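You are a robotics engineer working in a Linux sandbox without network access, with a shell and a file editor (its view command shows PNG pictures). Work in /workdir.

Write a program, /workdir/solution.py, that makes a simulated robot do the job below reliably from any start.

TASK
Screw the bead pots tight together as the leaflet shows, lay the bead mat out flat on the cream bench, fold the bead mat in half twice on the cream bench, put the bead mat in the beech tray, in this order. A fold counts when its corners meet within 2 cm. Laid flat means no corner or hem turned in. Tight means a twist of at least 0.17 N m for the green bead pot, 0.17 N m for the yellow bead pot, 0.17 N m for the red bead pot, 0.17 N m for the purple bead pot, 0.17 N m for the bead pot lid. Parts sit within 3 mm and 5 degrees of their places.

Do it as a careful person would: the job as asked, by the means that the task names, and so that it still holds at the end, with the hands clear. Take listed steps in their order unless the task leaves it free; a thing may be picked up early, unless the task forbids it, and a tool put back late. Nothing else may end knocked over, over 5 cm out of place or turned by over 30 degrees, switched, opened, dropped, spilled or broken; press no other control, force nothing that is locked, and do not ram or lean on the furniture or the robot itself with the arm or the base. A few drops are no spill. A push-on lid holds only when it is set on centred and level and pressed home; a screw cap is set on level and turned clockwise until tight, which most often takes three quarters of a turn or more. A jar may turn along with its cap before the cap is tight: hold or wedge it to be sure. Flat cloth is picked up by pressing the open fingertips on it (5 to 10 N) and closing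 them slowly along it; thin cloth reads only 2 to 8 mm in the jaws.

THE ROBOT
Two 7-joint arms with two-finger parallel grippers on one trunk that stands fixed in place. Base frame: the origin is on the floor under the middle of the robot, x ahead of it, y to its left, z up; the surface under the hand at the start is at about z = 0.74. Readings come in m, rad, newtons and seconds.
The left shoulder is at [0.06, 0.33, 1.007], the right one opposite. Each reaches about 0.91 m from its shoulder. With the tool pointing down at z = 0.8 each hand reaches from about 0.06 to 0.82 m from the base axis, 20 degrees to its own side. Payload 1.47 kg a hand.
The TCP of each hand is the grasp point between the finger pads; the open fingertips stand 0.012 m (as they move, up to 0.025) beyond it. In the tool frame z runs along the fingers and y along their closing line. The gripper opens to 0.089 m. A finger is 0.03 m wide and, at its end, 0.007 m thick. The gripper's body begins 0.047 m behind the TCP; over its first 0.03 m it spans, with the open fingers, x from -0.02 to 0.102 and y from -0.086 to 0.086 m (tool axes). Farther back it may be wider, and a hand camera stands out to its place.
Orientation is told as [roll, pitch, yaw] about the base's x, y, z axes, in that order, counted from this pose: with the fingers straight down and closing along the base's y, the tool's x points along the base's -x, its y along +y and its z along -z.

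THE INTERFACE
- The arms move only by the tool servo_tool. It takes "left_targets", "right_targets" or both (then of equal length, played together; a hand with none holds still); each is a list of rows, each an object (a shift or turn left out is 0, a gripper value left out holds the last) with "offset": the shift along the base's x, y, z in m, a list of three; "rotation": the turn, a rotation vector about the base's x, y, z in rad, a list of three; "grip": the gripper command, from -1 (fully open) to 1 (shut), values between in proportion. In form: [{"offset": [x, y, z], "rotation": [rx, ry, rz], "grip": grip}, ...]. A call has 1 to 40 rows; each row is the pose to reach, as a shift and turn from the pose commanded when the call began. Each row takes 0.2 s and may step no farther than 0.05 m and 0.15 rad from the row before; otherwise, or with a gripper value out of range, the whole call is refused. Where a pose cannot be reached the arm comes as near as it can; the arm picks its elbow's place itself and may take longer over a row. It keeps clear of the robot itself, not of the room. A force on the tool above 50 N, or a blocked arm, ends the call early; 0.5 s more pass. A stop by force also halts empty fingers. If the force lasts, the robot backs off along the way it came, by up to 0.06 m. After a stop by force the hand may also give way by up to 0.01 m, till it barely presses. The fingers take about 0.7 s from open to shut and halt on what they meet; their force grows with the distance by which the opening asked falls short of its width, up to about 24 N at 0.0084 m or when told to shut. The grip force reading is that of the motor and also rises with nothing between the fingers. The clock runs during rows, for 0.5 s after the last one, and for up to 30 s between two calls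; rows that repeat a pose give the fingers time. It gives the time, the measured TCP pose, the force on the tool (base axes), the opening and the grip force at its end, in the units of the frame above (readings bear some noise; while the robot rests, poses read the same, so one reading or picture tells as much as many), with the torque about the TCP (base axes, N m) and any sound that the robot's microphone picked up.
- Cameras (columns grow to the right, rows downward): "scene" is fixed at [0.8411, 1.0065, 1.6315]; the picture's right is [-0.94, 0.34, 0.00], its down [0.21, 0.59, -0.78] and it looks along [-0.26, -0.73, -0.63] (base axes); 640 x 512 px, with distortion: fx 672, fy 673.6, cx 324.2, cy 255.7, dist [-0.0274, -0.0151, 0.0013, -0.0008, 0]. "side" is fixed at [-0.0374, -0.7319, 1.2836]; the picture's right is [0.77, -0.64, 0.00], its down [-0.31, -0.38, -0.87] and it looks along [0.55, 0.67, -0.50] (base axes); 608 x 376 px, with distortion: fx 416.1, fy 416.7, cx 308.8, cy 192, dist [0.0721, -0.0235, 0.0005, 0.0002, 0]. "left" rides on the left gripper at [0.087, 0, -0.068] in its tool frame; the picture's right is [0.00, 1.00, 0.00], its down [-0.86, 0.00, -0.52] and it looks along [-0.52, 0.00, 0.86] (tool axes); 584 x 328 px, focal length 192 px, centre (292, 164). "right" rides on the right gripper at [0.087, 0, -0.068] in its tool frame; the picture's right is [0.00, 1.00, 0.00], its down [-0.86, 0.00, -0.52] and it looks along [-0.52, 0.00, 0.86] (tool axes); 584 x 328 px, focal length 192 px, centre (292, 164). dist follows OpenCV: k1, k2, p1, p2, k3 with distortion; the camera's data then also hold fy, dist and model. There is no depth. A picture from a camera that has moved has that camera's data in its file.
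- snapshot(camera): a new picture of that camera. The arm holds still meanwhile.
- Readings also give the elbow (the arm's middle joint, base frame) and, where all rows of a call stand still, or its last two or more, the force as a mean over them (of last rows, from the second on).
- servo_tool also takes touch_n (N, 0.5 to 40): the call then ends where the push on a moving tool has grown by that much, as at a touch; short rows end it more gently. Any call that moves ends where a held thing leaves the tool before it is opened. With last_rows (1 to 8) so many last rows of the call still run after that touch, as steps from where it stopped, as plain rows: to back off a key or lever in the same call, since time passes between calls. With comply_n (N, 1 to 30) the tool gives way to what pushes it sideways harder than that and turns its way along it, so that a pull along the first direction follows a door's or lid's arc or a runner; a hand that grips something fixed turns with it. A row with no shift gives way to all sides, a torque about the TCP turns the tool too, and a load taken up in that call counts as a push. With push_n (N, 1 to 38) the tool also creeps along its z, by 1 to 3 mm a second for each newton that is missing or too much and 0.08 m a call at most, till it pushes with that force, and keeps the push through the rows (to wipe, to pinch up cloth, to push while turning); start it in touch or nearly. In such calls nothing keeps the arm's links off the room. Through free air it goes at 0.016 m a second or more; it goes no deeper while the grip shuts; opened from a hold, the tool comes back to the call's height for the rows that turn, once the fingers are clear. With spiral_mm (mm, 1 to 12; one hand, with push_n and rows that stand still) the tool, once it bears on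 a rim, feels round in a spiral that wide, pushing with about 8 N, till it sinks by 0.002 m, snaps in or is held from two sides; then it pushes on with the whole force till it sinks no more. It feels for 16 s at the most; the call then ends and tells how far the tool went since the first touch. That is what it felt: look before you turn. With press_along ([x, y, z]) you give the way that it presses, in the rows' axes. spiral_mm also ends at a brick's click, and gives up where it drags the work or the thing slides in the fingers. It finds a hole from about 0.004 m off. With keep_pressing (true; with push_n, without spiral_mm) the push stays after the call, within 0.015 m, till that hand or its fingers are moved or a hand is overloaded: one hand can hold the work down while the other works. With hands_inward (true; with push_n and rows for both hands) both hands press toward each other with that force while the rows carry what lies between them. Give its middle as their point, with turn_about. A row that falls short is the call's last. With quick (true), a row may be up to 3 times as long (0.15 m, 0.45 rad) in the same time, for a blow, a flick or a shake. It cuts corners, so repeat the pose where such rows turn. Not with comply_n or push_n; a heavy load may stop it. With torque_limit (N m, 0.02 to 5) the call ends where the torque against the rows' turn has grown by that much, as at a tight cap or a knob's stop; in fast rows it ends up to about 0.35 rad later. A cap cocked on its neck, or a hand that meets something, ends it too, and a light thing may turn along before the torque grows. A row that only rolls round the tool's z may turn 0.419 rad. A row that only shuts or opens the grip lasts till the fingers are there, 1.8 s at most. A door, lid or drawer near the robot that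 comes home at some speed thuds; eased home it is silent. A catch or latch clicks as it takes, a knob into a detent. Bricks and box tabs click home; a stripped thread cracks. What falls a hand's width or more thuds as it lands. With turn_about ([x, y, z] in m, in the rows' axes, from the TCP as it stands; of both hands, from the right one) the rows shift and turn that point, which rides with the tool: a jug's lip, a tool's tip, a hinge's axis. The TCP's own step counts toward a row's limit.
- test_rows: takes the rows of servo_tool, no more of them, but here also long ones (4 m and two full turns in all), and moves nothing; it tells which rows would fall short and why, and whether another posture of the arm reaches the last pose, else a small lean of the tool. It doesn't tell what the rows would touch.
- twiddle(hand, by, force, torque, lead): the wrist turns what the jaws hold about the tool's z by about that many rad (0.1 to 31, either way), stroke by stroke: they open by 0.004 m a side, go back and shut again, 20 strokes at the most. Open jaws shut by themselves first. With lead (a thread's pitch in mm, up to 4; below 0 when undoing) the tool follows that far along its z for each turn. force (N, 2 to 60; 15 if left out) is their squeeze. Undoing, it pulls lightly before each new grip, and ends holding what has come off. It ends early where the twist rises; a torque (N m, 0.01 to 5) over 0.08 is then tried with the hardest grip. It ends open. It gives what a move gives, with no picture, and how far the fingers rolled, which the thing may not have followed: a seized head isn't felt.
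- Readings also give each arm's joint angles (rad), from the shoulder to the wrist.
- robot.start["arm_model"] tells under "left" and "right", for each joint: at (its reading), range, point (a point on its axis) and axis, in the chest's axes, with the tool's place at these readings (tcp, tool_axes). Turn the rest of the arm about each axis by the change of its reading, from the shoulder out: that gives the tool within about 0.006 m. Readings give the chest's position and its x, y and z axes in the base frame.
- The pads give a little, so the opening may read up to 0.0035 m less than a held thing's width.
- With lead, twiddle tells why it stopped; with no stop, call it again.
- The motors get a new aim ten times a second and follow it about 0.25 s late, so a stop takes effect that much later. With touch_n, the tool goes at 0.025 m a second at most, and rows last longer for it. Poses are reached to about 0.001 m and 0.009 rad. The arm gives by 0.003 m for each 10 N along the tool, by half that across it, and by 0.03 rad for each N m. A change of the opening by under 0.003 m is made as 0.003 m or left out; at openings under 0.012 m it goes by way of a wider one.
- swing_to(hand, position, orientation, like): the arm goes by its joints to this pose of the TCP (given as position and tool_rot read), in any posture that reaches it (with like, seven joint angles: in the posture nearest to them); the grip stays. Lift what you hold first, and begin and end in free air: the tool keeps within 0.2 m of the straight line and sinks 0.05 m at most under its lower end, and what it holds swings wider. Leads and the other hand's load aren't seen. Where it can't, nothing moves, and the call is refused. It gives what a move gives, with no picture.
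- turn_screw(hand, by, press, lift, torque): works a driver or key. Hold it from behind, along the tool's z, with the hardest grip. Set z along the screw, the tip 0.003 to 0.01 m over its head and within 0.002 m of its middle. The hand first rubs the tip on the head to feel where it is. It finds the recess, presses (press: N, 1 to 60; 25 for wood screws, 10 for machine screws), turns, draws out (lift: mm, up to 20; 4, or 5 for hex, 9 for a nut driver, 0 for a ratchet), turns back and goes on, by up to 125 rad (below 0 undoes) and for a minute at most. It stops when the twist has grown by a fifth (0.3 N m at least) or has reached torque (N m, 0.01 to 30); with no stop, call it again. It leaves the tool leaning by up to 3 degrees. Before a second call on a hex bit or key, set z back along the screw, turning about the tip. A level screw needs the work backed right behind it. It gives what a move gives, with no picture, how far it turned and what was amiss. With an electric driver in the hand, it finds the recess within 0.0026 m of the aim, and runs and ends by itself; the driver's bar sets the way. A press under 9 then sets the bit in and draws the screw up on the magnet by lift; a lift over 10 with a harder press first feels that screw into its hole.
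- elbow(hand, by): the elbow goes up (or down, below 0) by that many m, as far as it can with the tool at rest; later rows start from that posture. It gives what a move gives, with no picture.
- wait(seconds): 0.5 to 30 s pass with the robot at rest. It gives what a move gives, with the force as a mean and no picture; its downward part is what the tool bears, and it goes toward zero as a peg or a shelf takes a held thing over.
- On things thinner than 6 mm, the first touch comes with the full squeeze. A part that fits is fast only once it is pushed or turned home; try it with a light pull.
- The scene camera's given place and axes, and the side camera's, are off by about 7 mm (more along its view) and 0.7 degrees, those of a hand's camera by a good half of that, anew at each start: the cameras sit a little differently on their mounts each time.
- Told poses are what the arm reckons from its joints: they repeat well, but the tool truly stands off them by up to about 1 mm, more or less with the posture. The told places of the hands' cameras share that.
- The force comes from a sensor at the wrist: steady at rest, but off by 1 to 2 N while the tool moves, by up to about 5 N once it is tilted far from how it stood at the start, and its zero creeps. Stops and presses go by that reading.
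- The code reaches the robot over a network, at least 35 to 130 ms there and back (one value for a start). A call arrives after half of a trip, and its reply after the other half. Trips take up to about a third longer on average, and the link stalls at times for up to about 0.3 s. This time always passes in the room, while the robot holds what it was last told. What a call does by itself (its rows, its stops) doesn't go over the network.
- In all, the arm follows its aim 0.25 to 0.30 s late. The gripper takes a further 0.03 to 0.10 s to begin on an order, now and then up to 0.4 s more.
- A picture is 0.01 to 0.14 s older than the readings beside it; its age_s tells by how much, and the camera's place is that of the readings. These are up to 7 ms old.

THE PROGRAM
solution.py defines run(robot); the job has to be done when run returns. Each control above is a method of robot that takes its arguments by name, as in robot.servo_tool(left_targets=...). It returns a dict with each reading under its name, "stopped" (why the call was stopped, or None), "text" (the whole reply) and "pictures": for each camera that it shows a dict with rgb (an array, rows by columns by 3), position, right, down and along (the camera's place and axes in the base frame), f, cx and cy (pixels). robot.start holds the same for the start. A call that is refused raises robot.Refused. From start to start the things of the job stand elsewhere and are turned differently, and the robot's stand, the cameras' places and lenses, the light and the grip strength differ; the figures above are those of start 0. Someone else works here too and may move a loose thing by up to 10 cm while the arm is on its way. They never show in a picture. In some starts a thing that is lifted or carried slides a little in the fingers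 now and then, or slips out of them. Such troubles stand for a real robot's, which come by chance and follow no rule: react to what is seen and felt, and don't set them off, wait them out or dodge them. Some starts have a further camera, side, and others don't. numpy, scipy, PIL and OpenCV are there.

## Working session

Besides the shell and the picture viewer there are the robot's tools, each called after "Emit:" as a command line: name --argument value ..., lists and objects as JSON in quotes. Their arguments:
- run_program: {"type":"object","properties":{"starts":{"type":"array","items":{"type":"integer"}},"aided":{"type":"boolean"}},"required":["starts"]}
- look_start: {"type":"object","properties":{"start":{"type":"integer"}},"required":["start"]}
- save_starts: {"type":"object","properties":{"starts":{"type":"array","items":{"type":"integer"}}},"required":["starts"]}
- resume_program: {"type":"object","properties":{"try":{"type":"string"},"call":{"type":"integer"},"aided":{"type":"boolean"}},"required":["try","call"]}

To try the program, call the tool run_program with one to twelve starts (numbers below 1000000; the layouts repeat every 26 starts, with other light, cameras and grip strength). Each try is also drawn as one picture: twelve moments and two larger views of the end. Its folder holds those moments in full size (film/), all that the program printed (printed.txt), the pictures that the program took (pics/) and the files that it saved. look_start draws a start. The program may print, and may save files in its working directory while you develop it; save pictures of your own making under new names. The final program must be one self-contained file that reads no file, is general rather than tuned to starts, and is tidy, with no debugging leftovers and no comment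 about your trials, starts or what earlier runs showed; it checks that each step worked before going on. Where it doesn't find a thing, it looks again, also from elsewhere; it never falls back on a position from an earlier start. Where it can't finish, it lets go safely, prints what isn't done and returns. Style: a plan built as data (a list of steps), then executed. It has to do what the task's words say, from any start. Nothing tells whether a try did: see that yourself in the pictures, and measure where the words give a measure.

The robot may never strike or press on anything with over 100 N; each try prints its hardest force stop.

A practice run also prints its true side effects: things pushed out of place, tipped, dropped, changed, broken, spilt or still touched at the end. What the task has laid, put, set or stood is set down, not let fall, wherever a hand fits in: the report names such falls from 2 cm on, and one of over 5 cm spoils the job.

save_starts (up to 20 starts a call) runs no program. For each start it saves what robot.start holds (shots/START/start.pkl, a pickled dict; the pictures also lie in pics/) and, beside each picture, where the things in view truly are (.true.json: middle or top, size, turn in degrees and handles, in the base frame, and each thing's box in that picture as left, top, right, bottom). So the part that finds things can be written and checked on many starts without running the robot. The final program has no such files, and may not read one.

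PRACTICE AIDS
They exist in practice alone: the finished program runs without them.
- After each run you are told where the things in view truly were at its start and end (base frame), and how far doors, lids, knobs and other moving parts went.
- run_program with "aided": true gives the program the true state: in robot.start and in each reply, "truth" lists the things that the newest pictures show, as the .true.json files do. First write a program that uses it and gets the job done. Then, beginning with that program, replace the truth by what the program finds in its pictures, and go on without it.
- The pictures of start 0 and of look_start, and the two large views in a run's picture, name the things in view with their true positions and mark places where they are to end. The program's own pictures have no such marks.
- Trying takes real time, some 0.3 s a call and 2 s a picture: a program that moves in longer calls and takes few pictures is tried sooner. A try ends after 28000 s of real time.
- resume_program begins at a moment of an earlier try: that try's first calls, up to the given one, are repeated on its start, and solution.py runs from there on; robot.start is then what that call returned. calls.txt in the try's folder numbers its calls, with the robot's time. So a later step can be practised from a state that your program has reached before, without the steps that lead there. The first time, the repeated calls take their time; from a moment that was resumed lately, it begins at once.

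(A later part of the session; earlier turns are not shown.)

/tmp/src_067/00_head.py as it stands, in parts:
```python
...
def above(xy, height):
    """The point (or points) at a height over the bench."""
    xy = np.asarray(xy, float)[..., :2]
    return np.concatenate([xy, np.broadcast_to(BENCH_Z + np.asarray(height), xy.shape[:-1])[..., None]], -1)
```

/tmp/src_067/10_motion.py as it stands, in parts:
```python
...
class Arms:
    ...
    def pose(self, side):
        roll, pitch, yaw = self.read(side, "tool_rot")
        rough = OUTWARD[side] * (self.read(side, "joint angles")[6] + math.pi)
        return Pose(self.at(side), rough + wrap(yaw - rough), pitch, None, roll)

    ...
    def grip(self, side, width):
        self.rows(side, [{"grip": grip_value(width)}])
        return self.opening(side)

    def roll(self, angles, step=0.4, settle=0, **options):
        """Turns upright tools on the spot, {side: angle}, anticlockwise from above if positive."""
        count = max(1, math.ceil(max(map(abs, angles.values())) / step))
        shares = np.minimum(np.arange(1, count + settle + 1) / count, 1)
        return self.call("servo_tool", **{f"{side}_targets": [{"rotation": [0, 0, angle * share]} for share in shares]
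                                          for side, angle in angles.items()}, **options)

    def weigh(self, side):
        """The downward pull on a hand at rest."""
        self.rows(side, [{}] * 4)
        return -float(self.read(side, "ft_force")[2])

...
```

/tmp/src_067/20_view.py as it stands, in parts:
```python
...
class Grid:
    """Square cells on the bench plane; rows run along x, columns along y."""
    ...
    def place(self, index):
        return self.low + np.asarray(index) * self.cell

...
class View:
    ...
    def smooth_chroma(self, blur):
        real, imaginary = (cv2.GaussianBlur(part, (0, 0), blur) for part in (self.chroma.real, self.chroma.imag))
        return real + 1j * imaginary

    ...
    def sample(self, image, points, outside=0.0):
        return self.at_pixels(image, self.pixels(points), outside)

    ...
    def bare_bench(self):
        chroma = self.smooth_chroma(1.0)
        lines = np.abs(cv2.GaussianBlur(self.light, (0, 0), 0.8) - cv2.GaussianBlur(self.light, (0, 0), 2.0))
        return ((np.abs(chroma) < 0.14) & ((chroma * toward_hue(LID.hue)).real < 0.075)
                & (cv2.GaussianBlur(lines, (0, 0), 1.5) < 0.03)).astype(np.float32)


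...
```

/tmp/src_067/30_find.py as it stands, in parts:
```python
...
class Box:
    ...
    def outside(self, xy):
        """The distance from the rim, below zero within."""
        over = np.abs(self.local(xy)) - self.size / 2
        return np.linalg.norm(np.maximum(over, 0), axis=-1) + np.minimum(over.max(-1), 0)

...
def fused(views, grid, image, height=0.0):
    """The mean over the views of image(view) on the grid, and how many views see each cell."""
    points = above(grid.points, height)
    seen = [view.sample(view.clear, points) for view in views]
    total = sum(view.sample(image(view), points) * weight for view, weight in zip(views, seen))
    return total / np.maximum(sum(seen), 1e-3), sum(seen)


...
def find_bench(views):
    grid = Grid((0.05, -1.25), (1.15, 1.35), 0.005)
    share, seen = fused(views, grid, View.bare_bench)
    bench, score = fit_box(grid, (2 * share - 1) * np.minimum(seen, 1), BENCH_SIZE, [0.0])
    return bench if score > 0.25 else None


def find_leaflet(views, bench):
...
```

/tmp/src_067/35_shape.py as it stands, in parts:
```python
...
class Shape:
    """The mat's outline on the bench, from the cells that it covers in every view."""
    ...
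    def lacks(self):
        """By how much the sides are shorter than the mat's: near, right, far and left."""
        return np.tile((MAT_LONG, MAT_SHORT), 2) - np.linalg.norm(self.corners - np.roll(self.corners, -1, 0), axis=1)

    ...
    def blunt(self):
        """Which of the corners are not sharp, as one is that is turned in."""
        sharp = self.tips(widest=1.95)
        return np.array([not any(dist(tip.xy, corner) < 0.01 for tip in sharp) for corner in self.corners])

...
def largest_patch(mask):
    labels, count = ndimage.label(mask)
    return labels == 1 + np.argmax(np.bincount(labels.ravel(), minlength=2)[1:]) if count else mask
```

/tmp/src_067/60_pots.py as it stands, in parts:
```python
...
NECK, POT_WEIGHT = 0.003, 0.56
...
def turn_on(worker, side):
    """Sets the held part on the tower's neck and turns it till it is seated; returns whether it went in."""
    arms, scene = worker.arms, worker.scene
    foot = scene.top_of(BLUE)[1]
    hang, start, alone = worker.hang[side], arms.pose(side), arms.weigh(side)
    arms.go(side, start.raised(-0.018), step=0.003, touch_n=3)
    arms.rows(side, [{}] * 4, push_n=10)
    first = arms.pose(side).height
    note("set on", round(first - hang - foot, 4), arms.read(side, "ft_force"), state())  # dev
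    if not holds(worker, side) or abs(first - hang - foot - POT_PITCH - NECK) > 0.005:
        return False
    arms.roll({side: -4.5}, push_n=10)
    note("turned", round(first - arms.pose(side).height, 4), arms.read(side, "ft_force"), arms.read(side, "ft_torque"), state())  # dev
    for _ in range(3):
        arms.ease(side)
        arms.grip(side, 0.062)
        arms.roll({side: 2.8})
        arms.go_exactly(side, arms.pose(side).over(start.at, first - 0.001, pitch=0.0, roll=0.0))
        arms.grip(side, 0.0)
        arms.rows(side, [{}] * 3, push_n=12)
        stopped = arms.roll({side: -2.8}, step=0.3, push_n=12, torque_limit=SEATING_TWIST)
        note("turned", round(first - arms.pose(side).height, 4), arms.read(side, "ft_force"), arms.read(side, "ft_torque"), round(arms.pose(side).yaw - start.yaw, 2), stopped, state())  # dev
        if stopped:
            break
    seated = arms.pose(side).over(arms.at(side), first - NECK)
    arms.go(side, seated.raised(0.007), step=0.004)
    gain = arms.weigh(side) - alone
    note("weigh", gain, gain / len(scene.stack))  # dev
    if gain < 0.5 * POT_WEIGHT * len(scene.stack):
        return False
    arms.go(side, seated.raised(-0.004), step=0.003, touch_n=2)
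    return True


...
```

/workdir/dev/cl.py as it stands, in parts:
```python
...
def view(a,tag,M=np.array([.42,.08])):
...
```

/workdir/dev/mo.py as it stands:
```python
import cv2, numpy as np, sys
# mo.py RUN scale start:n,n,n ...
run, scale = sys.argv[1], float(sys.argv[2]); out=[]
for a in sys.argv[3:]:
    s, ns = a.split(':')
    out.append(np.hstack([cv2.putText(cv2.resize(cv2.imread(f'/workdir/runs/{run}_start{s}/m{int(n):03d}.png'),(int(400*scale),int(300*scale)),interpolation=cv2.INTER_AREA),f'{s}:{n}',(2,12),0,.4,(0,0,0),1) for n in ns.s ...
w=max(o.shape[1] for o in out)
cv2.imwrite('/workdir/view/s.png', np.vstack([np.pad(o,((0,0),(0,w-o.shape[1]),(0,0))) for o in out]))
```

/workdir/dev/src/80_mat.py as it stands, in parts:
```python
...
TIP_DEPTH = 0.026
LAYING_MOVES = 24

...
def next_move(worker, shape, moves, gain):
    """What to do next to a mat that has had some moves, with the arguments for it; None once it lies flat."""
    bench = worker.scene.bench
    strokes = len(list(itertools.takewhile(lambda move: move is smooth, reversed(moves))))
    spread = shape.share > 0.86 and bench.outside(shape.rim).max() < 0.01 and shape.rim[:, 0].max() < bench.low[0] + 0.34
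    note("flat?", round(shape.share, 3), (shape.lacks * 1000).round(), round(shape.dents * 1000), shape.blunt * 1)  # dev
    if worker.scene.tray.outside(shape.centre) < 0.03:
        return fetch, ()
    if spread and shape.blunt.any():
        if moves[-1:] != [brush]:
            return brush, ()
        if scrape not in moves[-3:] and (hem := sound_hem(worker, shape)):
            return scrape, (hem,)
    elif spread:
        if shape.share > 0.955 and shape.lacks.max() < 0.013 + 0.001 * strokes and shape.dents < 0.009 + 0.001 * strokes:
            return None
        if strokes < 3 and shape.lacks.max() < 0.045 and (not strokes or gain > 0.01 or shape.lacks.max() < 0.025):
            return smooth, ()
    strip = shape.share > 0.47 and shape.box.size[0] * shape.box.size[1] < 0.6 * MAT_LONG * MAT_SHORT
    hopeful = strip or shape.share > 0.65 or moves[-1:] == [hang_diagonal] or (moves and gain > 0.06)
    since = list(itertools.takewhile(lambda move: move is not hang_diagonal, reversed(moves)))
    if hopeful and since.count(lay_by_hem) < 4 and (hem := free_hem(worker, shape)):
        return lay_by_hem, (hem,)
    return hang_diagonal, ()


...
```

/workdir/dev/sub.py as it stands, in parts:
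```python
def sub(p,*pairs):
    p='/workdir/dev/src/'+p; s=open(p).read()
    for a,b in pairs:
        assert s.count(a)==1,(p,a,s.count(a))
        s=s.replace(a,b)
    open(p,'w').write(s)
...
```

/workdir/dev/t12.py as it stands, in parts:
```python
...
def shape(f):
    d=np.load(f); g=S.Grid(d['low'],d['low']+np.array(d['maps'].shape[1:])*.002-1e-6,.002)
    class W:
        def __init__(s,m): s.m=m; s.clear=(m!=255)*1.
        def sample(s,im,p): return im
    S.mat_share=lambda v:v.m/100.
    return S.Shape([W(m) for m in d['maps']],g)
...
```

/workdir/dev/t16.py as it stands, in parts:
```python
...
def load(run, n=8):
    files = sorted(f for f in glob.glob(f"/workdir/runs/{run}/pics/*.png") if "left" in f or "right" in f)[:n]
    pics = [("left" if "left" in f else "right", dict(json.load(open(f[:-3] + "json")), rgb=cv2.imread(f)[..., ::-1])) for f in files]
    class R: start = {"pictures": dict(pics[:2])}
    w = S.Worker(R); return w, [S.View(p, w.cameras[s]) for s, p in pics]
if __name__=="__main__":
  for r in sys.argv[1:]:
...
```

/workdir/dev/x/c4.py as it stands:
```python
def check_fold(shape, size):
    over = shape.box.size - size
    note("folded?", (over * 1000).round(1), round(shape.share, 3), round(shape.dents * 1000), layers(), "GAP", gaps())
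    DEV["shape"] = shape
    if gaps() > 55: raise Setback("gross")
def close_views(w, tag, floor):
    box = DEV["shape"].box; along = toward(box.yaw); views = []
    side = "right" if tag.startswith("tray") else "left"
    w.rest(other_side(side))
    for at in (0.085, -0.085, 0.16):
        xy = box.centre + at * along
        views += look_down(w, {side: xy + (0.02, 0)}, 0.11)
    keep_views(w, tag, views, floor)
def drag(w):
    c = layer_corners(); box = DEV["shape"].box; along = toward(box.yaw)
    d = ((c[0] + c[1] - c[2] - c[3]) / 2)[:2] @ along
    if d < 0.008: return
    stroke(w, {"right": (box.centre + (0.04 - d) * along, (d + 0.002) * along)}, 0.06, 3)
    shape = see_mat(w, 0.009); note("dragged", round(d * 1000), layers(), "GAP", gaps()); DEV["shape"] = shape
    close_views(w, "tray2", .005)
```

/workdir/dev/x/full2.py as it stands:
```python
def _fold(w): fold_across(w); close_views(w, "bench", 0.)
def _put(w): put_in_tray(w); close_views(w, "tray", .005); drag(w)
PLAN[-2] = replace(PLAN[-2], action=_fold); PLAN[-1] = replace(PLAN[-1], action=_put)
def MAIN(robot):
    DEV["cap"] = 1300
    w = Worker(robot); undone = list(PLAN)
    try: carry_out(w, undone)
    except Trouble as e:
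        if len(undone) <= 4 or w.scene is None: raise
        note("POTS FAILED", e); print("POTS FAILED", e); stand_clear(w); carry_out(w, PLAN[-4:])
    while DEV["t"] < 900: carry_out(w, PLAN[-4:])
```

```bash
cd /workdir && for s in 3 13 15 19; do echo "== $s"; grep -E "ACT|flat\?|setback|SETBACK|STEP (lay|fold)" runs/067_start$s/log.txt | cut -c1-110 | head -70 | awk '{printf "%s | ", $0} /ACT|STEP/{print ""}' | cut -c1-150; done
```

```text
== 3
[275 334s] STEP lay the bead mat out flat | 
[281 349s] flat? 0.28 [140. 140. 132. 160.] 23 [1 1 0 0] | [281 349s] ACT diagonal | 
[319 431s] flat? 0.589 [ 27.  25. -66. 225.] 33 [1 1 0 0] | [323 437s] ACT hem | 
[348 483s] flat? 0.808 [50. 60. 14. 26.] 38 [0 0 0 0] | [348 483s] ACT hem | 
[376 525s] flat? 0.875 [10. 62. 17.  6.] 11 [0 1 1 0] | [376 525s] ACT brush | 
[386 546s] flat? 0.863 [ 8. 55. 13.  3.] 17 [0 0 0 0] | [386 546s] ACT hem | 
[410 583s] flat? 0.921 [ 6. 30. 10. 22.] 13 [0 1 0 1] | [410 583s] ACT brush | 
[420 601s] flat? 0.921 [ 4. 32.  8. 30.] 16 [0 1 0 1] | [420 601s] ACT hem | 
[450 647s] flat? 0.925 [ 4. 24. 16. 19.] 15 [0 1 0 1] | [450 647s] ACT brush | 
[460 666s] flat? 0.927 [ 2. 18. 24. 19.] 11 [0 0 0 1] | [460 666s] ACT scrape | 
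[480 697s] flat? 0.686 [12. 93. 38. 70.] 20 [1 1 0 0] | [480 697s] ACT diagonal | 
[519 788s] flat? 0.441 [135.  43. -10. 113.] 25 [0 0 1 0] | [523 796s] ACT hem | 
[549 843s] flat? 0.696 [ 17.  40.  14. 120.] 43 [0 0 0 0] | [549 843s] ACT hem | 
[577 884s] flat? 0.845 [ 3. 71.  9. 18.] 14 [0 0 0 0] | [577 884s] ACT hem | 
[600 920s] flat? 0.861 [16. 41. 48. 46.] 28 [1 0 0 1] | [600 920s] ACT brush | 
[610 944s] flat? 0.86 [16. 46. 20. 74.] 48 [0 0 0 1] | [610 944s] ACT hem | 
[634 981s] flat? 0.951 [ 4. 14. 18. 35.] 27 [0 0 0 0] | [634 981s] ACT smooth | 
[645 1001s] flat? 0.976 [ 4. 12. 10. 16.] 14 [0 0 0 0] | [645 1001s] ACT smooth | 
[656 1023s] flat? 0.99 [ 4.  8.  8. 12.] 11 [0 0 0 1] | [656 1023s] ACT brush | 
[666 1044s] flat? 0.992 [ 2. 10.  8.  9.] 10 [0 0 0 0] | [666 1044s] ACT smooth | 
[677 1065s] flat? 0.975 [ 4. 14.  6. 12.] 11 [0 0 0 0] | [677 1065s] ACT smooth | 
[688 1088s] flat? 0.983 [10.  6.  6. 10.] 11 [0 0 0 0] | [688 1088s] ACT smooth | 
[699 1111s] flat? 0.986 [ 4. 12.  6. 10.] 13 [0 0 0 0] | [699 1111s] ACT diagonal | 
[737 1200s] flat? 0.435 [ 47.  36. -61. 235.] 46 [1 0 0 0] | [741 1207s] ACT hem | 
[772 1263s] flat? 0.839 [51. 22. 22. 55.] 31 [0 1 0 1] | [772 1263s] ACT diagonal | 
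== 13
[319 407s] STEP lay the bead mat out flat | 
[325 421s] flat? 0.236 [140. 169. 141. 188.] 49 [0 1 1 0] | [325 421s] ACT diagonal | 
[361 502s] flat? 0.509 [ 44.  15. -71. 217.] 15 [1 0 0 0] | [361 502s] ACT hem | 
[390 550s] flat? 0.965 [ 7.  6. 13. 30.] 16 [1 0 0 1] | [390 550s] ACT brush | 
[400 574s] flat? 0.993 [10. -0.  5. 26.] 16 [1 0 0 1] | [400 574s] ACT hem | 
[427 616s] flat? 0.946 [ 4.  1. 24. 53.] 24 [1 0 0 1] | [427 616s] ACT brush | 
[437 641s] flat? 0.958 [ 4.  1. 19. 51.] 23 [0 0 0 1] | [437 641s] ACT hem | 
[460 684s] flat? 0.956 [19. 14.  6. 25.] 18 [0 0 0 1] | [460 684s] ACT brush | 
[470 706s] flat? 0.962 [18. 12.  3. 23.] 17 [0 0 0 1] | [470 706s] ACT scrape | 
[492 740s] flat? 0.729 [ 5. 70. 18. 78.] 18 [1 0 0 0] | [492 740s] ACT hem | 
[514 773s] flat? 0.965 [14. 13.  5. 16.] 11 [1 0 0 0] | [514 773s] ACT brush | 
[524 794s] flat? 0.97 [ 9. 13. 10.  9.] 10 [1 0 0 0] | [524 794s] ACT diagonal | 
[562 881s] flat? 0.494 [166. 122. -41.  46.] 30 [1 1 0 0] | [565 884s] ACT hem | 
[605 945s] flat? 0.62 [ -0. 178.  12.   8.] 15 [0 0 1 0] | [608 948s] ACT hem | 
[634 989s] flat? 0.724 [ 29. 168.  13.   3.] 29 [0 1 1 0] | [634 989s] ACT hem | 
[660 1034s] flat? 0.99 [ 3. 13.  2.  1.] 9 [0 0 0 0] | [660 1034s] ACT smooth | 
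[671 1056s] flat? 0.992 [10.  8.  2.  5.] 5 [0 0 0 0] | [671 1056s] STEP fold the bead mat once | 
[697 1101s] STEP fold the bead mat again | 
== 15
[308 416s] STEP lay the bead mat out flat | 
[314 430s] flat? 0.252 [136. 164. 140. 160.] 28 [1 1 1 0] | [314 430s] ACT diagonal | 
[349 509s] flat? 0.474 [ 51.  14.   4. 226.] 24 [0 0 0 1] | [349 509s] ACT hem | 
[373 554s] flat? 0.731 [50.  2. 99. 38.] 25 [0 0 0 1] | [373 554s] ACT hem | 
[397 594s] flat? 0.778 [36.  6. 83. 38.] 33 [0 0 0 1] | [397 594s] ACT hem | 
[419 631s] flat? 0.783 [38.  0. 92. 30.] 30 [0 0 0 1] | [419 631s] ACT hem | 
[441 668s] flat? 0.863 [42. -1. 65. 16.] 18 [0 0 0 1] | [441 668s] ACT brush | 
[451 686s] flat? 0.899 [48. -2. 26. 14.] 13 [0 0 0 0] | [451 686s] ACT diagonal | 
[489 778s] flat? 0.5 [-54. 241. -74. 209.] 138 [1 0 0 1] | [493 784s] ACT hem | 
[523 840s] flat? 0.824 [50. 50. 12. 20.] 25 [0 0 0 0] | [523 840s] ACT hem | 
[552 886s] flat? 0.952 [ 6. 56.  7. -0.] 19 [0 0 1 0] | [552 886s] ACT brush | 
[578 924s] flat? 0.991 [ 8. 15.  9.  7.] 7 [0 0 0 0] | [578 924s] ACT hem | 
[609 980s] flat? 0.935 [ 8. 28.  8. 16.] 11 [0 0 0 0] | [609 980s] ACT smooth | 
[620 1004s] flat? 0.992 [ 6.  4.  1. 10.] 8 [0 0 0 0] | [620 1004s] STEP fold the bead mat once | 
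[660 1074s] STEP fold the bead mat again | 
[756 1217s] SETBACK the edge of the bead mat could not be taken | [759 1220s] STEP lay the bead mat out flat | 
[781 1249s] flat? 0.239 [183. 129. 177. 153.] 15 [0 0 0 0] | [781 1249s] ACT diagonal | 
== 19
[268 357s] STEP lay the bead mat out flat | 
[272 368s] flat? 0.308 [140. 176.  98. 155.] 45 [1 1 1 0] | [272 368s] ACT diagonal | 
[307 454s] flat? 0.483 [ 46.  21. -31. 246.] 27 [0 1 0 0] | [307 454s] ACT hem | 
[331 496s] flat? 0.956 [16.  2.  1. 21.] 14 [0 0 0 0] | [331 496s] ACT smooth | 
[342 518s] flat? 0.974 [12.  2.  2. 20.] 8 [0 0 0 0] | [342 518s] ACT smooth | 
[353 540s] flat? 0.966 [14. -0.  2. 22.] 17 [0 0 0 0] | [353 540s] ACT smooth | 
[364 561s] flat? 0.979 [ 6.  2. -0. 20.] 9 [0 0 0 0] | [364 561s] ACT hem | 
[397 610s] flat? 0.945 [-0.  2. 10. 18.] 14 [0 0 0 0] | [397 610s] ACT smooth | 
[408 631s] flat? 0.956 [ 2.  4.  7. 16.] 10 [0 0 0 0] | [408 631s] ACT smooth | 
[419 654s] flat? 0.959 [-0.  4.  6. 23.] 8 [0 0 0 0] | [419 654s] ACT smooth | 
[430 674s] flat? 0.959 [-0.  3.  8. 22.] 10 [0 0 0 0] | [430 674s] ACT hem | 
[454 712s] flat? 0.964 [22. 13.  2.  4.] 10 [0 0 0 0] | [454 712s] ACT smooth | 
[465 728s] flat? 0.991 [4. 3. 2. 9.] 7 [0 0 0 0] | [465 728s] STEP fold the bead mat once | 
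[492 772s] STEP fold the bead mat again | 
[562 880s] STEP lay the bead mat out flat | 
[565 883s] flat? 0.269 [171. 126. 171. 126.] 4 [0 0 0 0] | [565 883s] ACT fetch | 
[583 930s] flat? 0.368 [104. 124. 122. 134.] 23 [0 0 0 0] | [583 930s] ACT diagonal | 
[616 1003s] flat? 0.586 [210.  22. -74.  16.] 39 [0 0 0 0] | [620 1009s] ACT hem | 
[647 1055s] flat? 0.757 [19. 26.  8. 80.] 40 [0 0 0 0] | [647 1055s] ACT hem | 
[679 1103s] flat? 0.955 [ 3. 10. 10. 28.] 8 [0 0 0 0] | [679 1103s] ACT smooth | 
[690 1124s] flat? 0.956 [ 2. 10.  8. 26.] 9 [0 0 0 0] | [690 1124s] ACT hem | 
[715 1163s] flat? 0.974 [ 6. 16.  4.  8.] 10 [0 0 0 0] | [715 1163s] ACT smooth | 
[726 1186s] flat? 0.983 [ 7. 12. -1.  9.] 12 [0 0 0 0] | [726 1186s] ACT smooth | 
[737 1209s] flat? 0.988 [ 9.  7. -2. 10.] 12 [0 0 0 0] | [737 1209s] ACT smooth | 
[748 1230s] flat? 1.008 [ 2.  7. -3.  3.] 10 [0 0 0 0] | [748 1230s] STEP fold the bead mat once | 
[775 1276s] STEP fold the bead mat again | 
```

```bash
cd /workdir/dev && rm -f ../view/s.png; python3 mo.py 067 0.9 3:376,386,410,420,450 3:460,634,645,656,699 13:390,400,427,460,524 && grep -E "mat area" ../runs/067_start3/log.txt | sed -n '5,22p' | cut -c1-190
```

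```text
[376 525s] mat area 0.875 True open 0.87 top 21 d01,23,03,12,02,13 [354, 334, 250, 170, 390, 411] [[451,176,5],[471,-177,1],[641,-165,1],[701,164,1]]
[386 546s] mat area 0.863 True open 0.85 top 28 d01,23,03,12,02,13 [355, 334, 251, 184, 401, 410] [[454,118,3],[544,-225,1],[722,-180,1],[703,153,2]]
[410 583s] mat area 0.921 True open 0.91 top 18 d01,23,03,12,02,13 [335, 333, 219, 205, 411, 379] [[406,163,1],[420,-172,1],[625,-185,1],[624,148,1]]
[420 601s] mat area 0.921 True open 0.91 top 18 d01,23,03,12,02,13 [334, 333, 219, 205, 411, 379] [[406,163,1],[420,-171,1],[625,-185,1],[624,148,1]]
[450 647s] mat area 0.925 True open 0.92 top 17 d01,23,03,12,02,13 [352, 310, 230, 207, 400, 392] [[464,192,1],[456,-160,1],[663,-155,3],[691,154,1]]
[460 666s] mat area 0.927 True open 0.92 top 17 d01,23,03,12,02,13 [353, 310, 230, 212, 400, 396] [[464,192,1],[451,-161,1],[663,-155,2],[691,154,1]]
[480 697s] mat area 0.686 True open 0.67 top 29 d01,23,03,12,02,13 [302, 335, 118, 108, 344, 331] [[609,153,5],[625,-149,2],[523,-180,22],[491,153,14]]
[494 737s] mat area 0.341 True open 0.33 top 35 d01,23,03,12,02,13 [150, 235, 38, 123, 267, 120] [[490,70,2],[534,211,27],[526,334,23],[483,103,20]]
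[519 788s] mat area 0.441 True open 0.45 top 42 d01,23,03,12,02,13 [341, 305, 197, 135, 360, 216] [[594,-203,1],[494,123,8],[621,154,42],[436,-85,1]]
[549 843s] mat area 0.696 True open 0.7 top 37 d01,23,03,12,02,13 [339, 333, 183, 130, 363, 374] [[574,-158,1],[553,180,1],[428,172,37],[391,-157,1]]
[577 884s] mat area 0.845 True open 0.82 top 18 d01,23,03,12,02,13 [339, 354, 129, 240, 357, 417] [[609,-154,2],[700,173,1],[460,170,1],[483,-183,1]]
[600 920s] mat area 0.861 True open 0.85 top 23 d01,23,03,12,02,13 [324, 343, 185, 172, 386, 371] [[583,-153,2],[585,171,1],[415,194,1],[398,-149,1]]
[610 944s] mat area 0.86 True open 0.84 top 25 d01,23,03,12,02,13 [324, 340, 174, 180, 379, 373] [[627,-77,1],[666,245,1],[489,276,1],[454,-62,1]]
[634 981s] mat area 0.951 True open 0.96 top 18 d01,23,03,12,02,13 [348, 353, 243, 213, 435, 400] [[646,-182,1],[618,165,1],[406,181,1],[403,-172,1]]
[645 1001s] mat area 0.976 True open 0.95 top 9 d01,23,03,12,02,13 [348, 353, 245, 238, 433, 418] [[641,-176,1],[641,172,1],[403,186,1],[396,-167,1]]
[656 1023s] mat area 0.99 True open 0.98 top 9 d01,23,03,12,02,13 [354, 354, 246, 242, 435, 425] [[641,-176,1],[647,178,1],[405,190,1],[395,-164,1]]
[666 1044s] mat area 0.992 True open 0.98 top 9 d01,23,03,12,02,13 [354, 354, 246, 244, 435, 426] [[641,-176,1],[649,178,1],[405,190,1],[395,-164,1]]
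[677 1065s] mat area 0.975 True open 0.95 top 9 d01,23,03,12,02,13 [351, 353, 243, 242, 433, 422] [[654,-178,1],[649,173,1],[407,178,1],[411,-175,1]]
```

View /workdir/view/s.png

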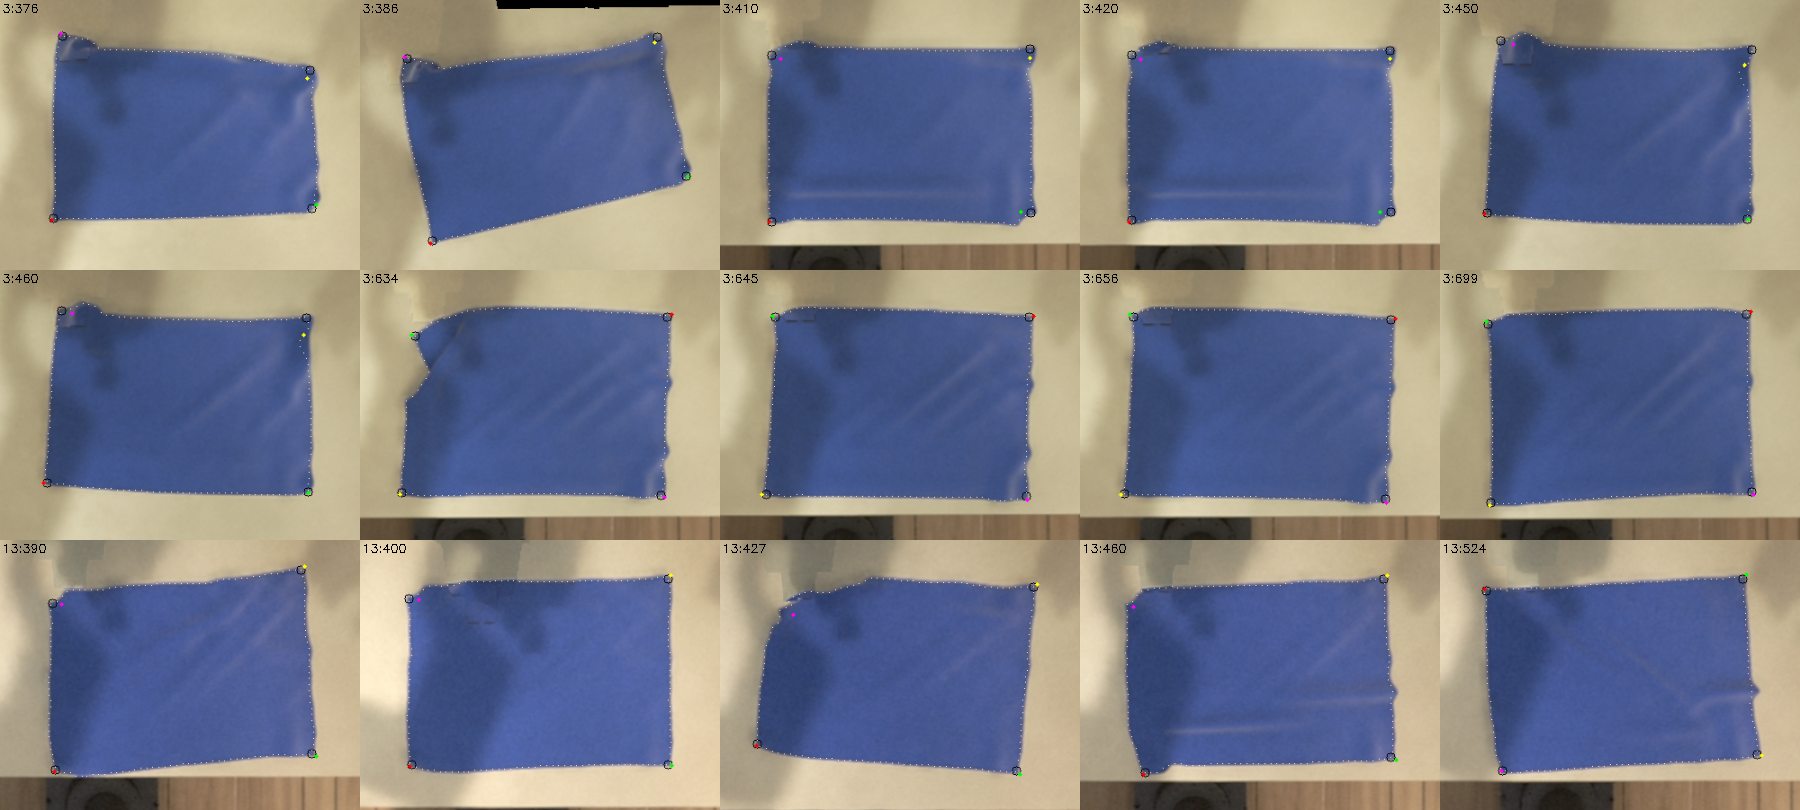

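```bash
cd /workdir/dev && cat > t17.py <<'EOF'
import sys, glob, numpy as np, cv2, math
sys.path.insert(0,'/workdir'); import solution as S
from scipy import ndimage
def shape_of(f):
    d=np.load(f); maps=d['maps'].astype(float); share=np.where(maps==255,np.inf,maps/100).min(0)
    sh=S.Shape.__new__(S.Shape); g=S.Grid(d['low'], d['low']+np.array(share.shape)*0.002-0.0021,0.002)
    if g.points.shape[:2]!=share.shape: g=S.Grid(d['low'], d['low']+np.array(share.shape)*0.002-0.001,0.002)
    sh.grid=g; sh.unseen=np.isinf(share)
    cov=cv2.GaussianBlur(np.where(sh.unseen,0,share).astype(np.float32),(0,0),0.7)>0.5
    sh.mask=ndimage.binary_fill_holes(S.largest_patch(cov)); sh.share=sh.mask.sum()*4e-6/(.35*.25)
    c=cv2.findContours(sh.mask.astype(np.uint8),cv2.RETR_EXTERNAL,cv2.CHAIN_APPROX_NONE)[0]
    sh.rim=g.place(c[0][:,0,::-1]) if c else np.zeros((1,2))
    return sh,d['truth']
if __name__=='__main__':
  rows=[]
  for f in sorted(glob.glob('/workdir/runs/0[4-7]*/o*.npz')):
    sh,t=shape_of(f)
    if sh.share<0.9 or not t.any(): continue
    C=sh.corners; L=sh.lacks*1000
    idx=[np.argmin(np.linalg.norm(t[:,:2]-c,axis=1)) for c in C]; T=t[idx]
    TL=(np.tile((.35,.25),2)-np.linalg.norm(T[:,:2]-np.roll(T[:,:2],-1,0),axis=1))*1000
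    ins=[cv2.pointPolygonTest(sh.rim.astype(np.float32),tuple(map(float,p[:2])),True)*1000 for p in T]
    rows.append((f[14:],sh.share,L,sh.dents*1000,sh.blunt,TL,ins,T[:,2]*1000))
  print(len(rows))
  import pickle; pickle.dump(rows,open('/tmp/rows.pkl','wb'))
  for r in rows:
    if r[1]>0.945 and r[2].max()<22: print(r[0].replace('_start',' ').replace('.npz',''),round(r[1],3),r[2].round().astype(int),round(r[3]),r[4]*1,'T',r[5].round().astype(int).max(),'in',round(max(r[6])),'z',round(r[7].max()))
EOF
python3 t17.py | awk '{print}' | sed 's/  */ /g;s/\[ /[/g' | tail -100
```

```text
063 12/o161 1.0 [4 8 8 6] 7 [0 0 0 0] T 4 in -2 z 3
063 2/o290 0.978 [12 9 8 13] 11 [0 0 0 0] T 9 in -2 z 7
063 4/o155 0.974 [4 9 8 10] 11 [0 0 0 0] T 6 in 0 z 12
063 4/o212 1.009 [2 4 8 6] 6 [0 0 0 0] T 4 in -1 z 13
063 4/o220 1.008 [0 4 6 8] 8 [0 0 0 0] T 4 in -1 z 13
063 5/o304 0.954 [14 20 20 15] 12 [0 0 0 1] T 32 in 13 z 2
063 6/o285 0.985 [8 14 12 6] 9 [0 0 0 0] T 14 in 5 z 15
063 6/o296 1.01 [0 2 4 5] 6 [0 0 0 0] T 2 in 1 z 13
063 6/o304 1.009 [2 2 4 4] 5 [0 0 0 0] T 2 in 1 z 13
063 7/o141 0.985 [12 8 4 4] 7 [0 0 0 0] T 5 in -1 z 9
063 7/o149 0.985 [12 8 6 2] 8 [0 0 0 0] T 5 in -1 z 9
063 7/o271 0.977 [6 10 10 9] 7 [0 0 0 0] T 342 in 69 z 23
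063 7/o279 0.973 [4 12 8 12] 7 [0 0 0 0] T 342 in 69 z 23
063 9/o245 0.967 [10 6 16 4] 13 [0 0 0 0] T 13 in 0 z 14
063 9/o256 0.993 [16 2 0 1] 10 [0 0 0 0] T 11 in -1 z 14
063 9/o267 1.017 [2 2 0 -2] 5 [0 0 0 0] T 0 in 0 z 16
063 9/o275 1.017 [0 0 2 0] 4 [0 0 0 0] T 0 in -1 z 16
067 0/o409 0.957 [15 12 5 6] 9 [0 0 0 0] T 9 in -1 z 14
067 0/o417 0.958 [13 12 3 6] 9 [0 0 0 0] T 9 in -1 z 14
067 0/o714 0.992 [10 6 6 8] 17 [0 0 0 0] T 4 in -2 z 11
067 0/o725 0.996 [4 6 8 4] 6 [0 0 0 0] T 4 in -2 z 12
067 0/o733 0.997 [6 6 6 2] 6 [0 0 0 0] T 4 in -1 z 12
067 10/o580 0.954 [10 22 11 7] 15 [0 0 0 0] T 19 in -3 z 5
067 10/o591 0.991 [8 4 8 8] 8 [0 0 0 0] T 6 in -2 z 4
067 10/o599 0.991 [8 4 8 8] 8 [0 0 0 0] T 6 in -1 z 4
067 12/o455 0.975 [12 6 10 14] 12 [0 0 0 0] T 13 in 5 z 19
067 12/o466 1.003 [6 0 8 14] 12 [0 0 0 0] T 13 in 5 z 19
067 12/o477 1.004 [8 4 0 6] 12 [0 0 0 0] T 9 in 6 z 19
067 12/o485 1.001 [8 2 6 6] 11 [0 0 0 0] T 9 in 5 z 19
067 12/o528 0.997 [2 -2 20 13] 16 [0 0 0 1] T 24 in 5 z 10
067 12/o539 1.019 [2 0 -3 12] 16 [0 0 0 1] T 14 in 5 z 11
067 12/o549 1.018 [2 0 -1 14] 18 [0 0 0 1] T 13 in 5 z 10
067 12/o604 0.996 [16 2 0 7] 8 [0 0 0 0] T 10 in -1 z 10
067 12/o612 0.995 [16 2 6 9] 8 [0 0 0 0] T 10 in -1 z 10
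067 12/o737 0.97 [14 18 20 10] 17 [1 0 0 1] T 23 in 6 z 14
067 12/o760 0.984 [8 8 9 16] 14 [0 0 0 0] T 15 in -1 z 11
067 12/o771 1.012 [7 5 6 -1] 8 [0 0 0 0] T 2 in -1 z 9
067 12/o798 1.003 [8 6 6 6] 8 [0 0 0 0] T 5 in -2 z 9
067 12/o806 1.004 [8 6 8 6] 8 [0 0 0 0] T 5 in -2 z 9
067 13/o470 0.962 [21 12 5 20] 17 [0 0 0 1] T 21 in 7 z 2
067 13/o514 0.965 [12 15 6 17] 11 [1 0 0 0] T 15 in -2 z 7
067 13/o524 0.97 [9 13 10 9] 9 [1 0 0 0] T 7 in -1 z 9
067 13/o660 0.99 [3 13 2 1] 9 [0 0 0 0] T 14 in 2 z 17
067 13/o671 0.992 [8 8 4 3] 6 [0 0 0 0] T 7 in 1 z 15
067 13/o679 0.992 [10 6 2 5] 5 [0 0 0 0] T 7 in -1 z 15
067 15/o562 0.998 [1 17 5 5] 8 [0 0 0 0] T 17 in -1 z 12
067 15/o567 0.997 [4 15 5 5] 8 [0 0 0 0] T 17 in -1 z 12
067 15/o572 0.995 [3 17 7 5] 8 [0 0 0 0] T 17 in -2 z 12
067 15/o575 0.992 [6 13 7 5] 7 [0 0 0 0] T 17 in -2 z 12
067 15/o578 0.991 [8 13 9 5] 7 [0 0 0 0] T 17 in -2 z 12
067 15/o620 0.992 [6 4 1 10] 9 [0 0 0 0] T 6 in 0 z 14
067 15/o628 0.991 [8 4 1 9] 9 [0 0 0 0] T 6 in 0 z 14
067 18/o530 0.985 [10 13 -4 4] 16 [0 0 0 0] T 12 in 1 z 5
067 18/o533 0.99 [8 15 -4 6] 8 [0 0 0 0] T 12 in 0 z 5
067 18/o544 1.008 [2 -2 -6 6] 15 [0 0 0 0] T 4 in 3 z 9
067 18/o547 1.012 [2 0 -4 4] 5 [0 0 0 0] T 4 in 1 z 9
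067 18/o553 1.011 [2 -2 -6 4] 9 [0 0 0 0] T 4 in 3 z 9
067 18/o556 1.013 [2 0 -4 6] 5 [0 0 0 0] T 4 in 2 z 9
067 19/o331 0.956 [16 2 1 21] 14 [0 0 0 0] T 34 in 4 z 14
067 19/o342 0.975 [10 4 2 20] 9 [0 0 0 0] T 30 in 2 z 8
067 19/o353 0.966 [14 0 4 20] 15 [0 0 0 0] T 31 in 0 z 8
067 19/o364 0.98 [6 4 2 18] 9 [0 0 0 0] T 28 in 2 z 8
067 19/o397 0.945 [-2 6 6 20] 11 [0 0 0 0] T 27 in -2 z 10
067 19/o408 0.954 [0 4 7 18] 10 [0 0 0 0] T 29 in 0 z 10
067 19/o430 0.959 [0 3 8 20] 12 [0 0 0 0] T 31 in -1 z 10
067 19/o454 0.964 [20 13 2 6] 10 [0 0 0 0] T 14 in -1 z 9
067 19/o465 0.991 [6 3 2 10] 7 [0 0 0 0] T 5 in -1 z 9
067 19/o473 0.992 [6 3 2 10] 7 [0 0 0 0] T 5 in -1 z 9
067 19/o715 0.974 [6 18 4 6] 9 [0 0 0 0] T 14 in 0 z 16
067 19/o726 0.983 [7 10 -1 9] 12 [0 0 0 0] T 9 in 0 z 12
067 19/o737 0.988 [7 7 -1 10] 11 [0 0 0 0] T 5 in 0 z 12
067 19/o748 1.008 [2 7 -3 1] 8 [0 0 0 0] T 5 in 1 z 12
067 19/o756 1.008 [2 7 -1 1] 9 [0 0 0 0] T 5 in 0 z 12
067 2/o422 0.999 [2 9 6 9] 7 [0 0 0 0] T 4 in -2 z 6
067 2/o430 0.998 [4 9 6 9] 7 [0 0 0 0] T 4 in -2 z 6
067 2/o618 0.986 [4 8 18 6] 11 [0 0 1 0] T 12 in -3 z 6
067 2/o680 0.951 [6 4 10 18] 9 [0 0 0 0] T 21 in -1 z 15
067 2/o691 0.984 [1 6 9 4] 8 [0 0 0 0] T 7 in -1 z 15
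067 2/o699 0.985 [1 6 9 4] 8 [0 0 0 0] T 7 in 0 z 15
067 21/o175 0.961 [6 10 2 19] 19 [0 0 0 0] T 22 in 11 z 4
067 21/o199 0.979 [7 1 15 0] 21 [0 0 0 0] T 10 in 5 z 2
067 21/o210 0.988 [7 1 3 5] 10 [0 0 0 0] T -1 in -2 z 3
067 21/o221 0.987 [7 1 5 5] 10 [0 0 0 0] T -1 in -4 z 3
067 3/o645 0.976 [2 10 12 15] 14 [0 0 0 1] T 12 in -4 z 1
067 3/o656 0.99 [4 12 6 12] 12 [0 0 0 1] T 8 in -4 z 1
067 3/o666 0.991 [2 12 8 7] 10 [0 0 0 0] T 6 in -3 z 1
067 3/o677 0.974 [2 12 8 14] 10 [0 0 0 0] T 8 in -3 z 1
067 3/o688 0.983 [10 6 10 10] 11 [0 0 0 0] T 8 in -4 z 1
067 3/o699 0.985 [4 10 8 10] 12 [0 0 0 0] T 5 in -4 z 1
067 7/o373 1.0 [10 4 1 18] 20 [0 0 0 1] T 17 in 7 z 7
067 7/o422 0.984 [9 3 7 7] 6 [0 0 0 0] T 7 in 0 z 12
067 7/o430 0.983 [12 3 5 7] 7 [0 0 0 0] T 7 in 1 z 12
067 7/o650 1.003 [14 7 8 10] 8 [0 0 0 0] T 8 in -2 z 11
067 7/o660 1.007 [12 5 10 7] 11 [0 0 0 1] T 7 in -1 z 11
067 9/o458 0.997 [2 9 8 2] 7 [0 0 0 0] T 3 in -3 z 3
067 9/o466 0.998 [2 10 6 2] 7 [0 0 0 0] T 3 in -3 z 3
067 9/o724 0.988 [8 6 3 20] 8 [0 0 0 0] T 15 in -1 z 12
067 9/o735 1.009 [10 8 2 2] 9 [0 0 0 0] T 3 in 0 z 12
067 9/o746 1.008 [4 2 2 6] 4 [0 0 0 0] T 1 in 0 z 12
067 9/o754 1.009 [4 0 6 4] 6 [0 0 0 0] T 1 in 0 z 12
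```

```bash
cd /workdir/dev && cat > /tmp/e.py <<'EOF'
from sub import *
sub('60_pots.py',
("    hang, start, alone = worker.hang[side], arms.pose(side), arms.weigh(side)\n", "    hang, start = worker.hang[side], arms.pose(side)\n"),
("""first - 0.001, pitch=0.0, roll=0.0))
        arms.grip(side, 0.0)
""", """first - 0.001, pitch=0.0, roll=0.0))
        empty = arms.weigh(side)
        arms.grip(side, 0.0)
"""),
("    gain = arms.weigh(side) - alone\n", "    gain = arms.weigh(side) - empty - POT_WEIGHT\n"),
)
sub('80_mat.py',
("""    if spread and shape.blunt.any():
""", """    if spread and shape.blunt.any() and (shape.lacks.max() > 0.0155 or shape.dents > 0.014):
"""),
("shape.dents < 0.009 + 0.001 * strokes", "shape.dents < 0.011 + 0.001 * strokes"),
("LAYING_MOVES = 24", "LAYING_MOVES = 40"),
("moves[-1:] == [hang_diagonal] or", "moves[-1:] in ([hang_diagonal], [scrape]) or"),
)
EOF
PYTHONPATH=. python3 /tmp/e.py; grep -h "weigh" ../runs/067*/log.txt | awk '{print $NF}' | sort -n | tr '\n' ' '; echo; cat t16.py; grep -E "lopsided" ../runs/067*/log.txt | cut -c9-100; grep -E "ACT|setback|SETBACK|STEP" ../runs/067_start18/log.txt | tail -22 | cut -c1-80
```

```text
-0.825 -0.5 0.4 0.4 0.45 0.5 0.5 0.5 0.5 0.5333 0.55 0.56 0.56 0.56 0.56 0.5667 0.5667 0.575 0.58 0.58 0.6 0.6 0.6 0.6 0.6 0.6 0.6 0.6 0.6 0.62 0.625 0.625 0.6333 0.6333 0.64 0.65 0.65 0.65 0.65 0.66 0.6667 0.7 0.7 0.7 0.7 0.7 0.7 0.7 0.75 0.75 0.8 0.8 0.8 1.0 
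import sys, glob, json, cv2, numpy as np
sys.path.insert(0,'/workdir'); import solution as S
S.note=lambda *a: None
def load(run, n=8):
    files = sorted(f for f in glob.glob(f"/workdir/runs/{run}/pics/*.png") if "left" in f or "right" in f)[:n]
    pics = [("left" if "left" in f else "right", dict(json.load(open(f[:-3] + "json")), rgb=cv2.imread(f)[..., ::-1])) for f in files]
    class R: start = {"pictures": dict(pics[:2])}
    w = S.Worker(R); return w, [S.View(p, w.cameras[s]) for s, p in pics]
if __name__=="__main__":
  for r in sys.argv[1:]:
    w, views = load(r); b = S.find_bench(views); l = S.find_leaflet(views, b); print(r, b.centre, l.centre, l.size, l.yaw)
067_start0/log.txt:[426 623s] lopsided [-2.  8.] [-1, 8]
067_start0/log.txt:[742 1174s] lopsided [-3.  3.] [-2, 1]
067_start10/log.txt:[608 1038s] lopsided [4. 1.] [-1, -1]
067_start12/log.txt:[494 754s] lopsided [19.  0.] [14, -7]
067_start12/log.txt:[621 961s] lopsided [-13.   0.] [-2, -3]
067_start12/log.txt:[815 1298s] lopsided [ 4. -1.] [3, -1]
067_start13/log.txt:[688 1084s] lopsided [-5.  3.] [7, -12]
067_start15/log.txt:[637 1035s] lopsided [5. 7.] [3, -8]
067_start18/log.txt:[565 974s] lopsided [0. 0.] [1, 16]
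067_start19/log.txt:[482 755s] lopsided [0. 5.] [-4, -1]
067_start19/log.txt:[765 1258s] lopsided [3. 4.] [-3, -4]
067_start2/log.txt:[439 744s] lopsided [2. 0.] [3, -4]
067_start2/log.txt:[708 1268s] lopsided [16. -1.] [-2, 1]
067_start21/log.txt:[230 428s] lopsided [2. 0.] [-2, 4]
067_start7/log.txt:[439 654s] lopsided [4. 2.] [7, -5]
067_start9/log.txt:[475 744s] lopsided [ 8. -2.] [8, 3]
[408 637s] ACT diagonal
[446 732s] ACT diagonal
[454 759s] setback the bead mat slipped from the fingers
[459 765s] ACT diagonal
[500 863s] ACT hem
[533 923s] ACT smooth
[547 951s] STEP fold the bead mat once
[574 994s] STEP fold the bead mat again
[597 1039s] SETBACK gross
[597 1039s] STEP lay the bead mat out flat
[600 1041s] ACT diagonal
[612 1075s] setback the bead mat stays bunched up
[617 1081s] ACT diagonal
[632 1116s] setback a hand cannot get at the bead mat
[637 1122s] ACT diagonal
[652 1160s] setback a hand cannot get at the bead mat
[657 1166s] ACT diagonal
[672 1210s] setback a hand cannot get at the bead mat
[678 1220s] ACT diagonal
[692 1254s] setback a hand cannot get at the bead mat
[698 1264s] ACT diagonal
[712 1299s] setback a hand cannot get at the bead mat
```

```bash
cd /workdir/dev && python3 build.py x/c4.py x/full2.py >/dev/null; cat > t18.py <<'EOF'
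from t16 import *
import pickle
w, views = load("067_start21"); b = S.find_bench(views)
grid = S.Grid(b.low + (0.25, 0.0), b.high + (0.05, 0.0), 0.004)
paper, seen = S.fused(views, grid, lambda view: (1 - view.bare_bench()) * (np.abs(view.smooth_chroma(2.5)) < 0.24))
ev = (2 * paper - 1) * np.minimum(seen, 1) * (b.outside(grid.points) < -0.02)
l = S.find_leaflet(views, b); print(b.centre, l.centre)
ims=[ev*127+128]+[np.where(v.sample(v.clear,S.above(grid.points,0.))>.5, v.sample((1 - v.bare_bench()) * (np.abs(v.smooth_chroma(2.5)) < 0.24), S.above(grid.points,0.))*255,128) for v in views]
ims=[np.pad(i[::-1,::-1],2) for i in ims]
top=np.vstack([np.hstack(ims[i:i+3]) for i in (0,3,6)]).astype(np.uint8)
pics=np.hstack([cv2.resize(views[i].rgb.astype(np.uint8)[...,::-1],(top.shape[1]//2,260)) for i in (2,3)])
cv2.imwrite('/workdir/view/s.png', np.vstack([np.dstack([top]*3)[:,:pics.shape[1]],pics]))
EOF
rm -f ../view/s.png; python3 t18.py; sed -n '1,141p' src/20_view.py | grep -n "def " ; ls ../shots | wc -l
```

```text
[ 0.535 -0.195] [ 0.721 -0.145]
6:    def __init__(self, low, high, cell):
12:    def around(cls, xy, reach, cell):
15:    def place(self, index):
18:    def best(self, values):
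22:    def value(self, values, xy):
26:    def ring_mean(self, values, inner, outer):
36:    def __init__(self, picture):
43:    def pixels(self, local, mount):
59:    def __init__(self, picture, camera):
70:    def take_out_bench(self):
81:    def not_fingers(self):
88:    def smooth_chroma(self, blur):
92:    def hide(self, corners):
99:    def pixels(self, points):
103:    def at_pixels(image, pixels, outside=0.0):
109:    def sample(self, image, points, outside=0.0):
112:    def tint(self, hue, strength):
117:    def dots(self):
125:    def whiteness(self):
131:    def bare_bench(self):
138:def toward_hue(hue):
40
```

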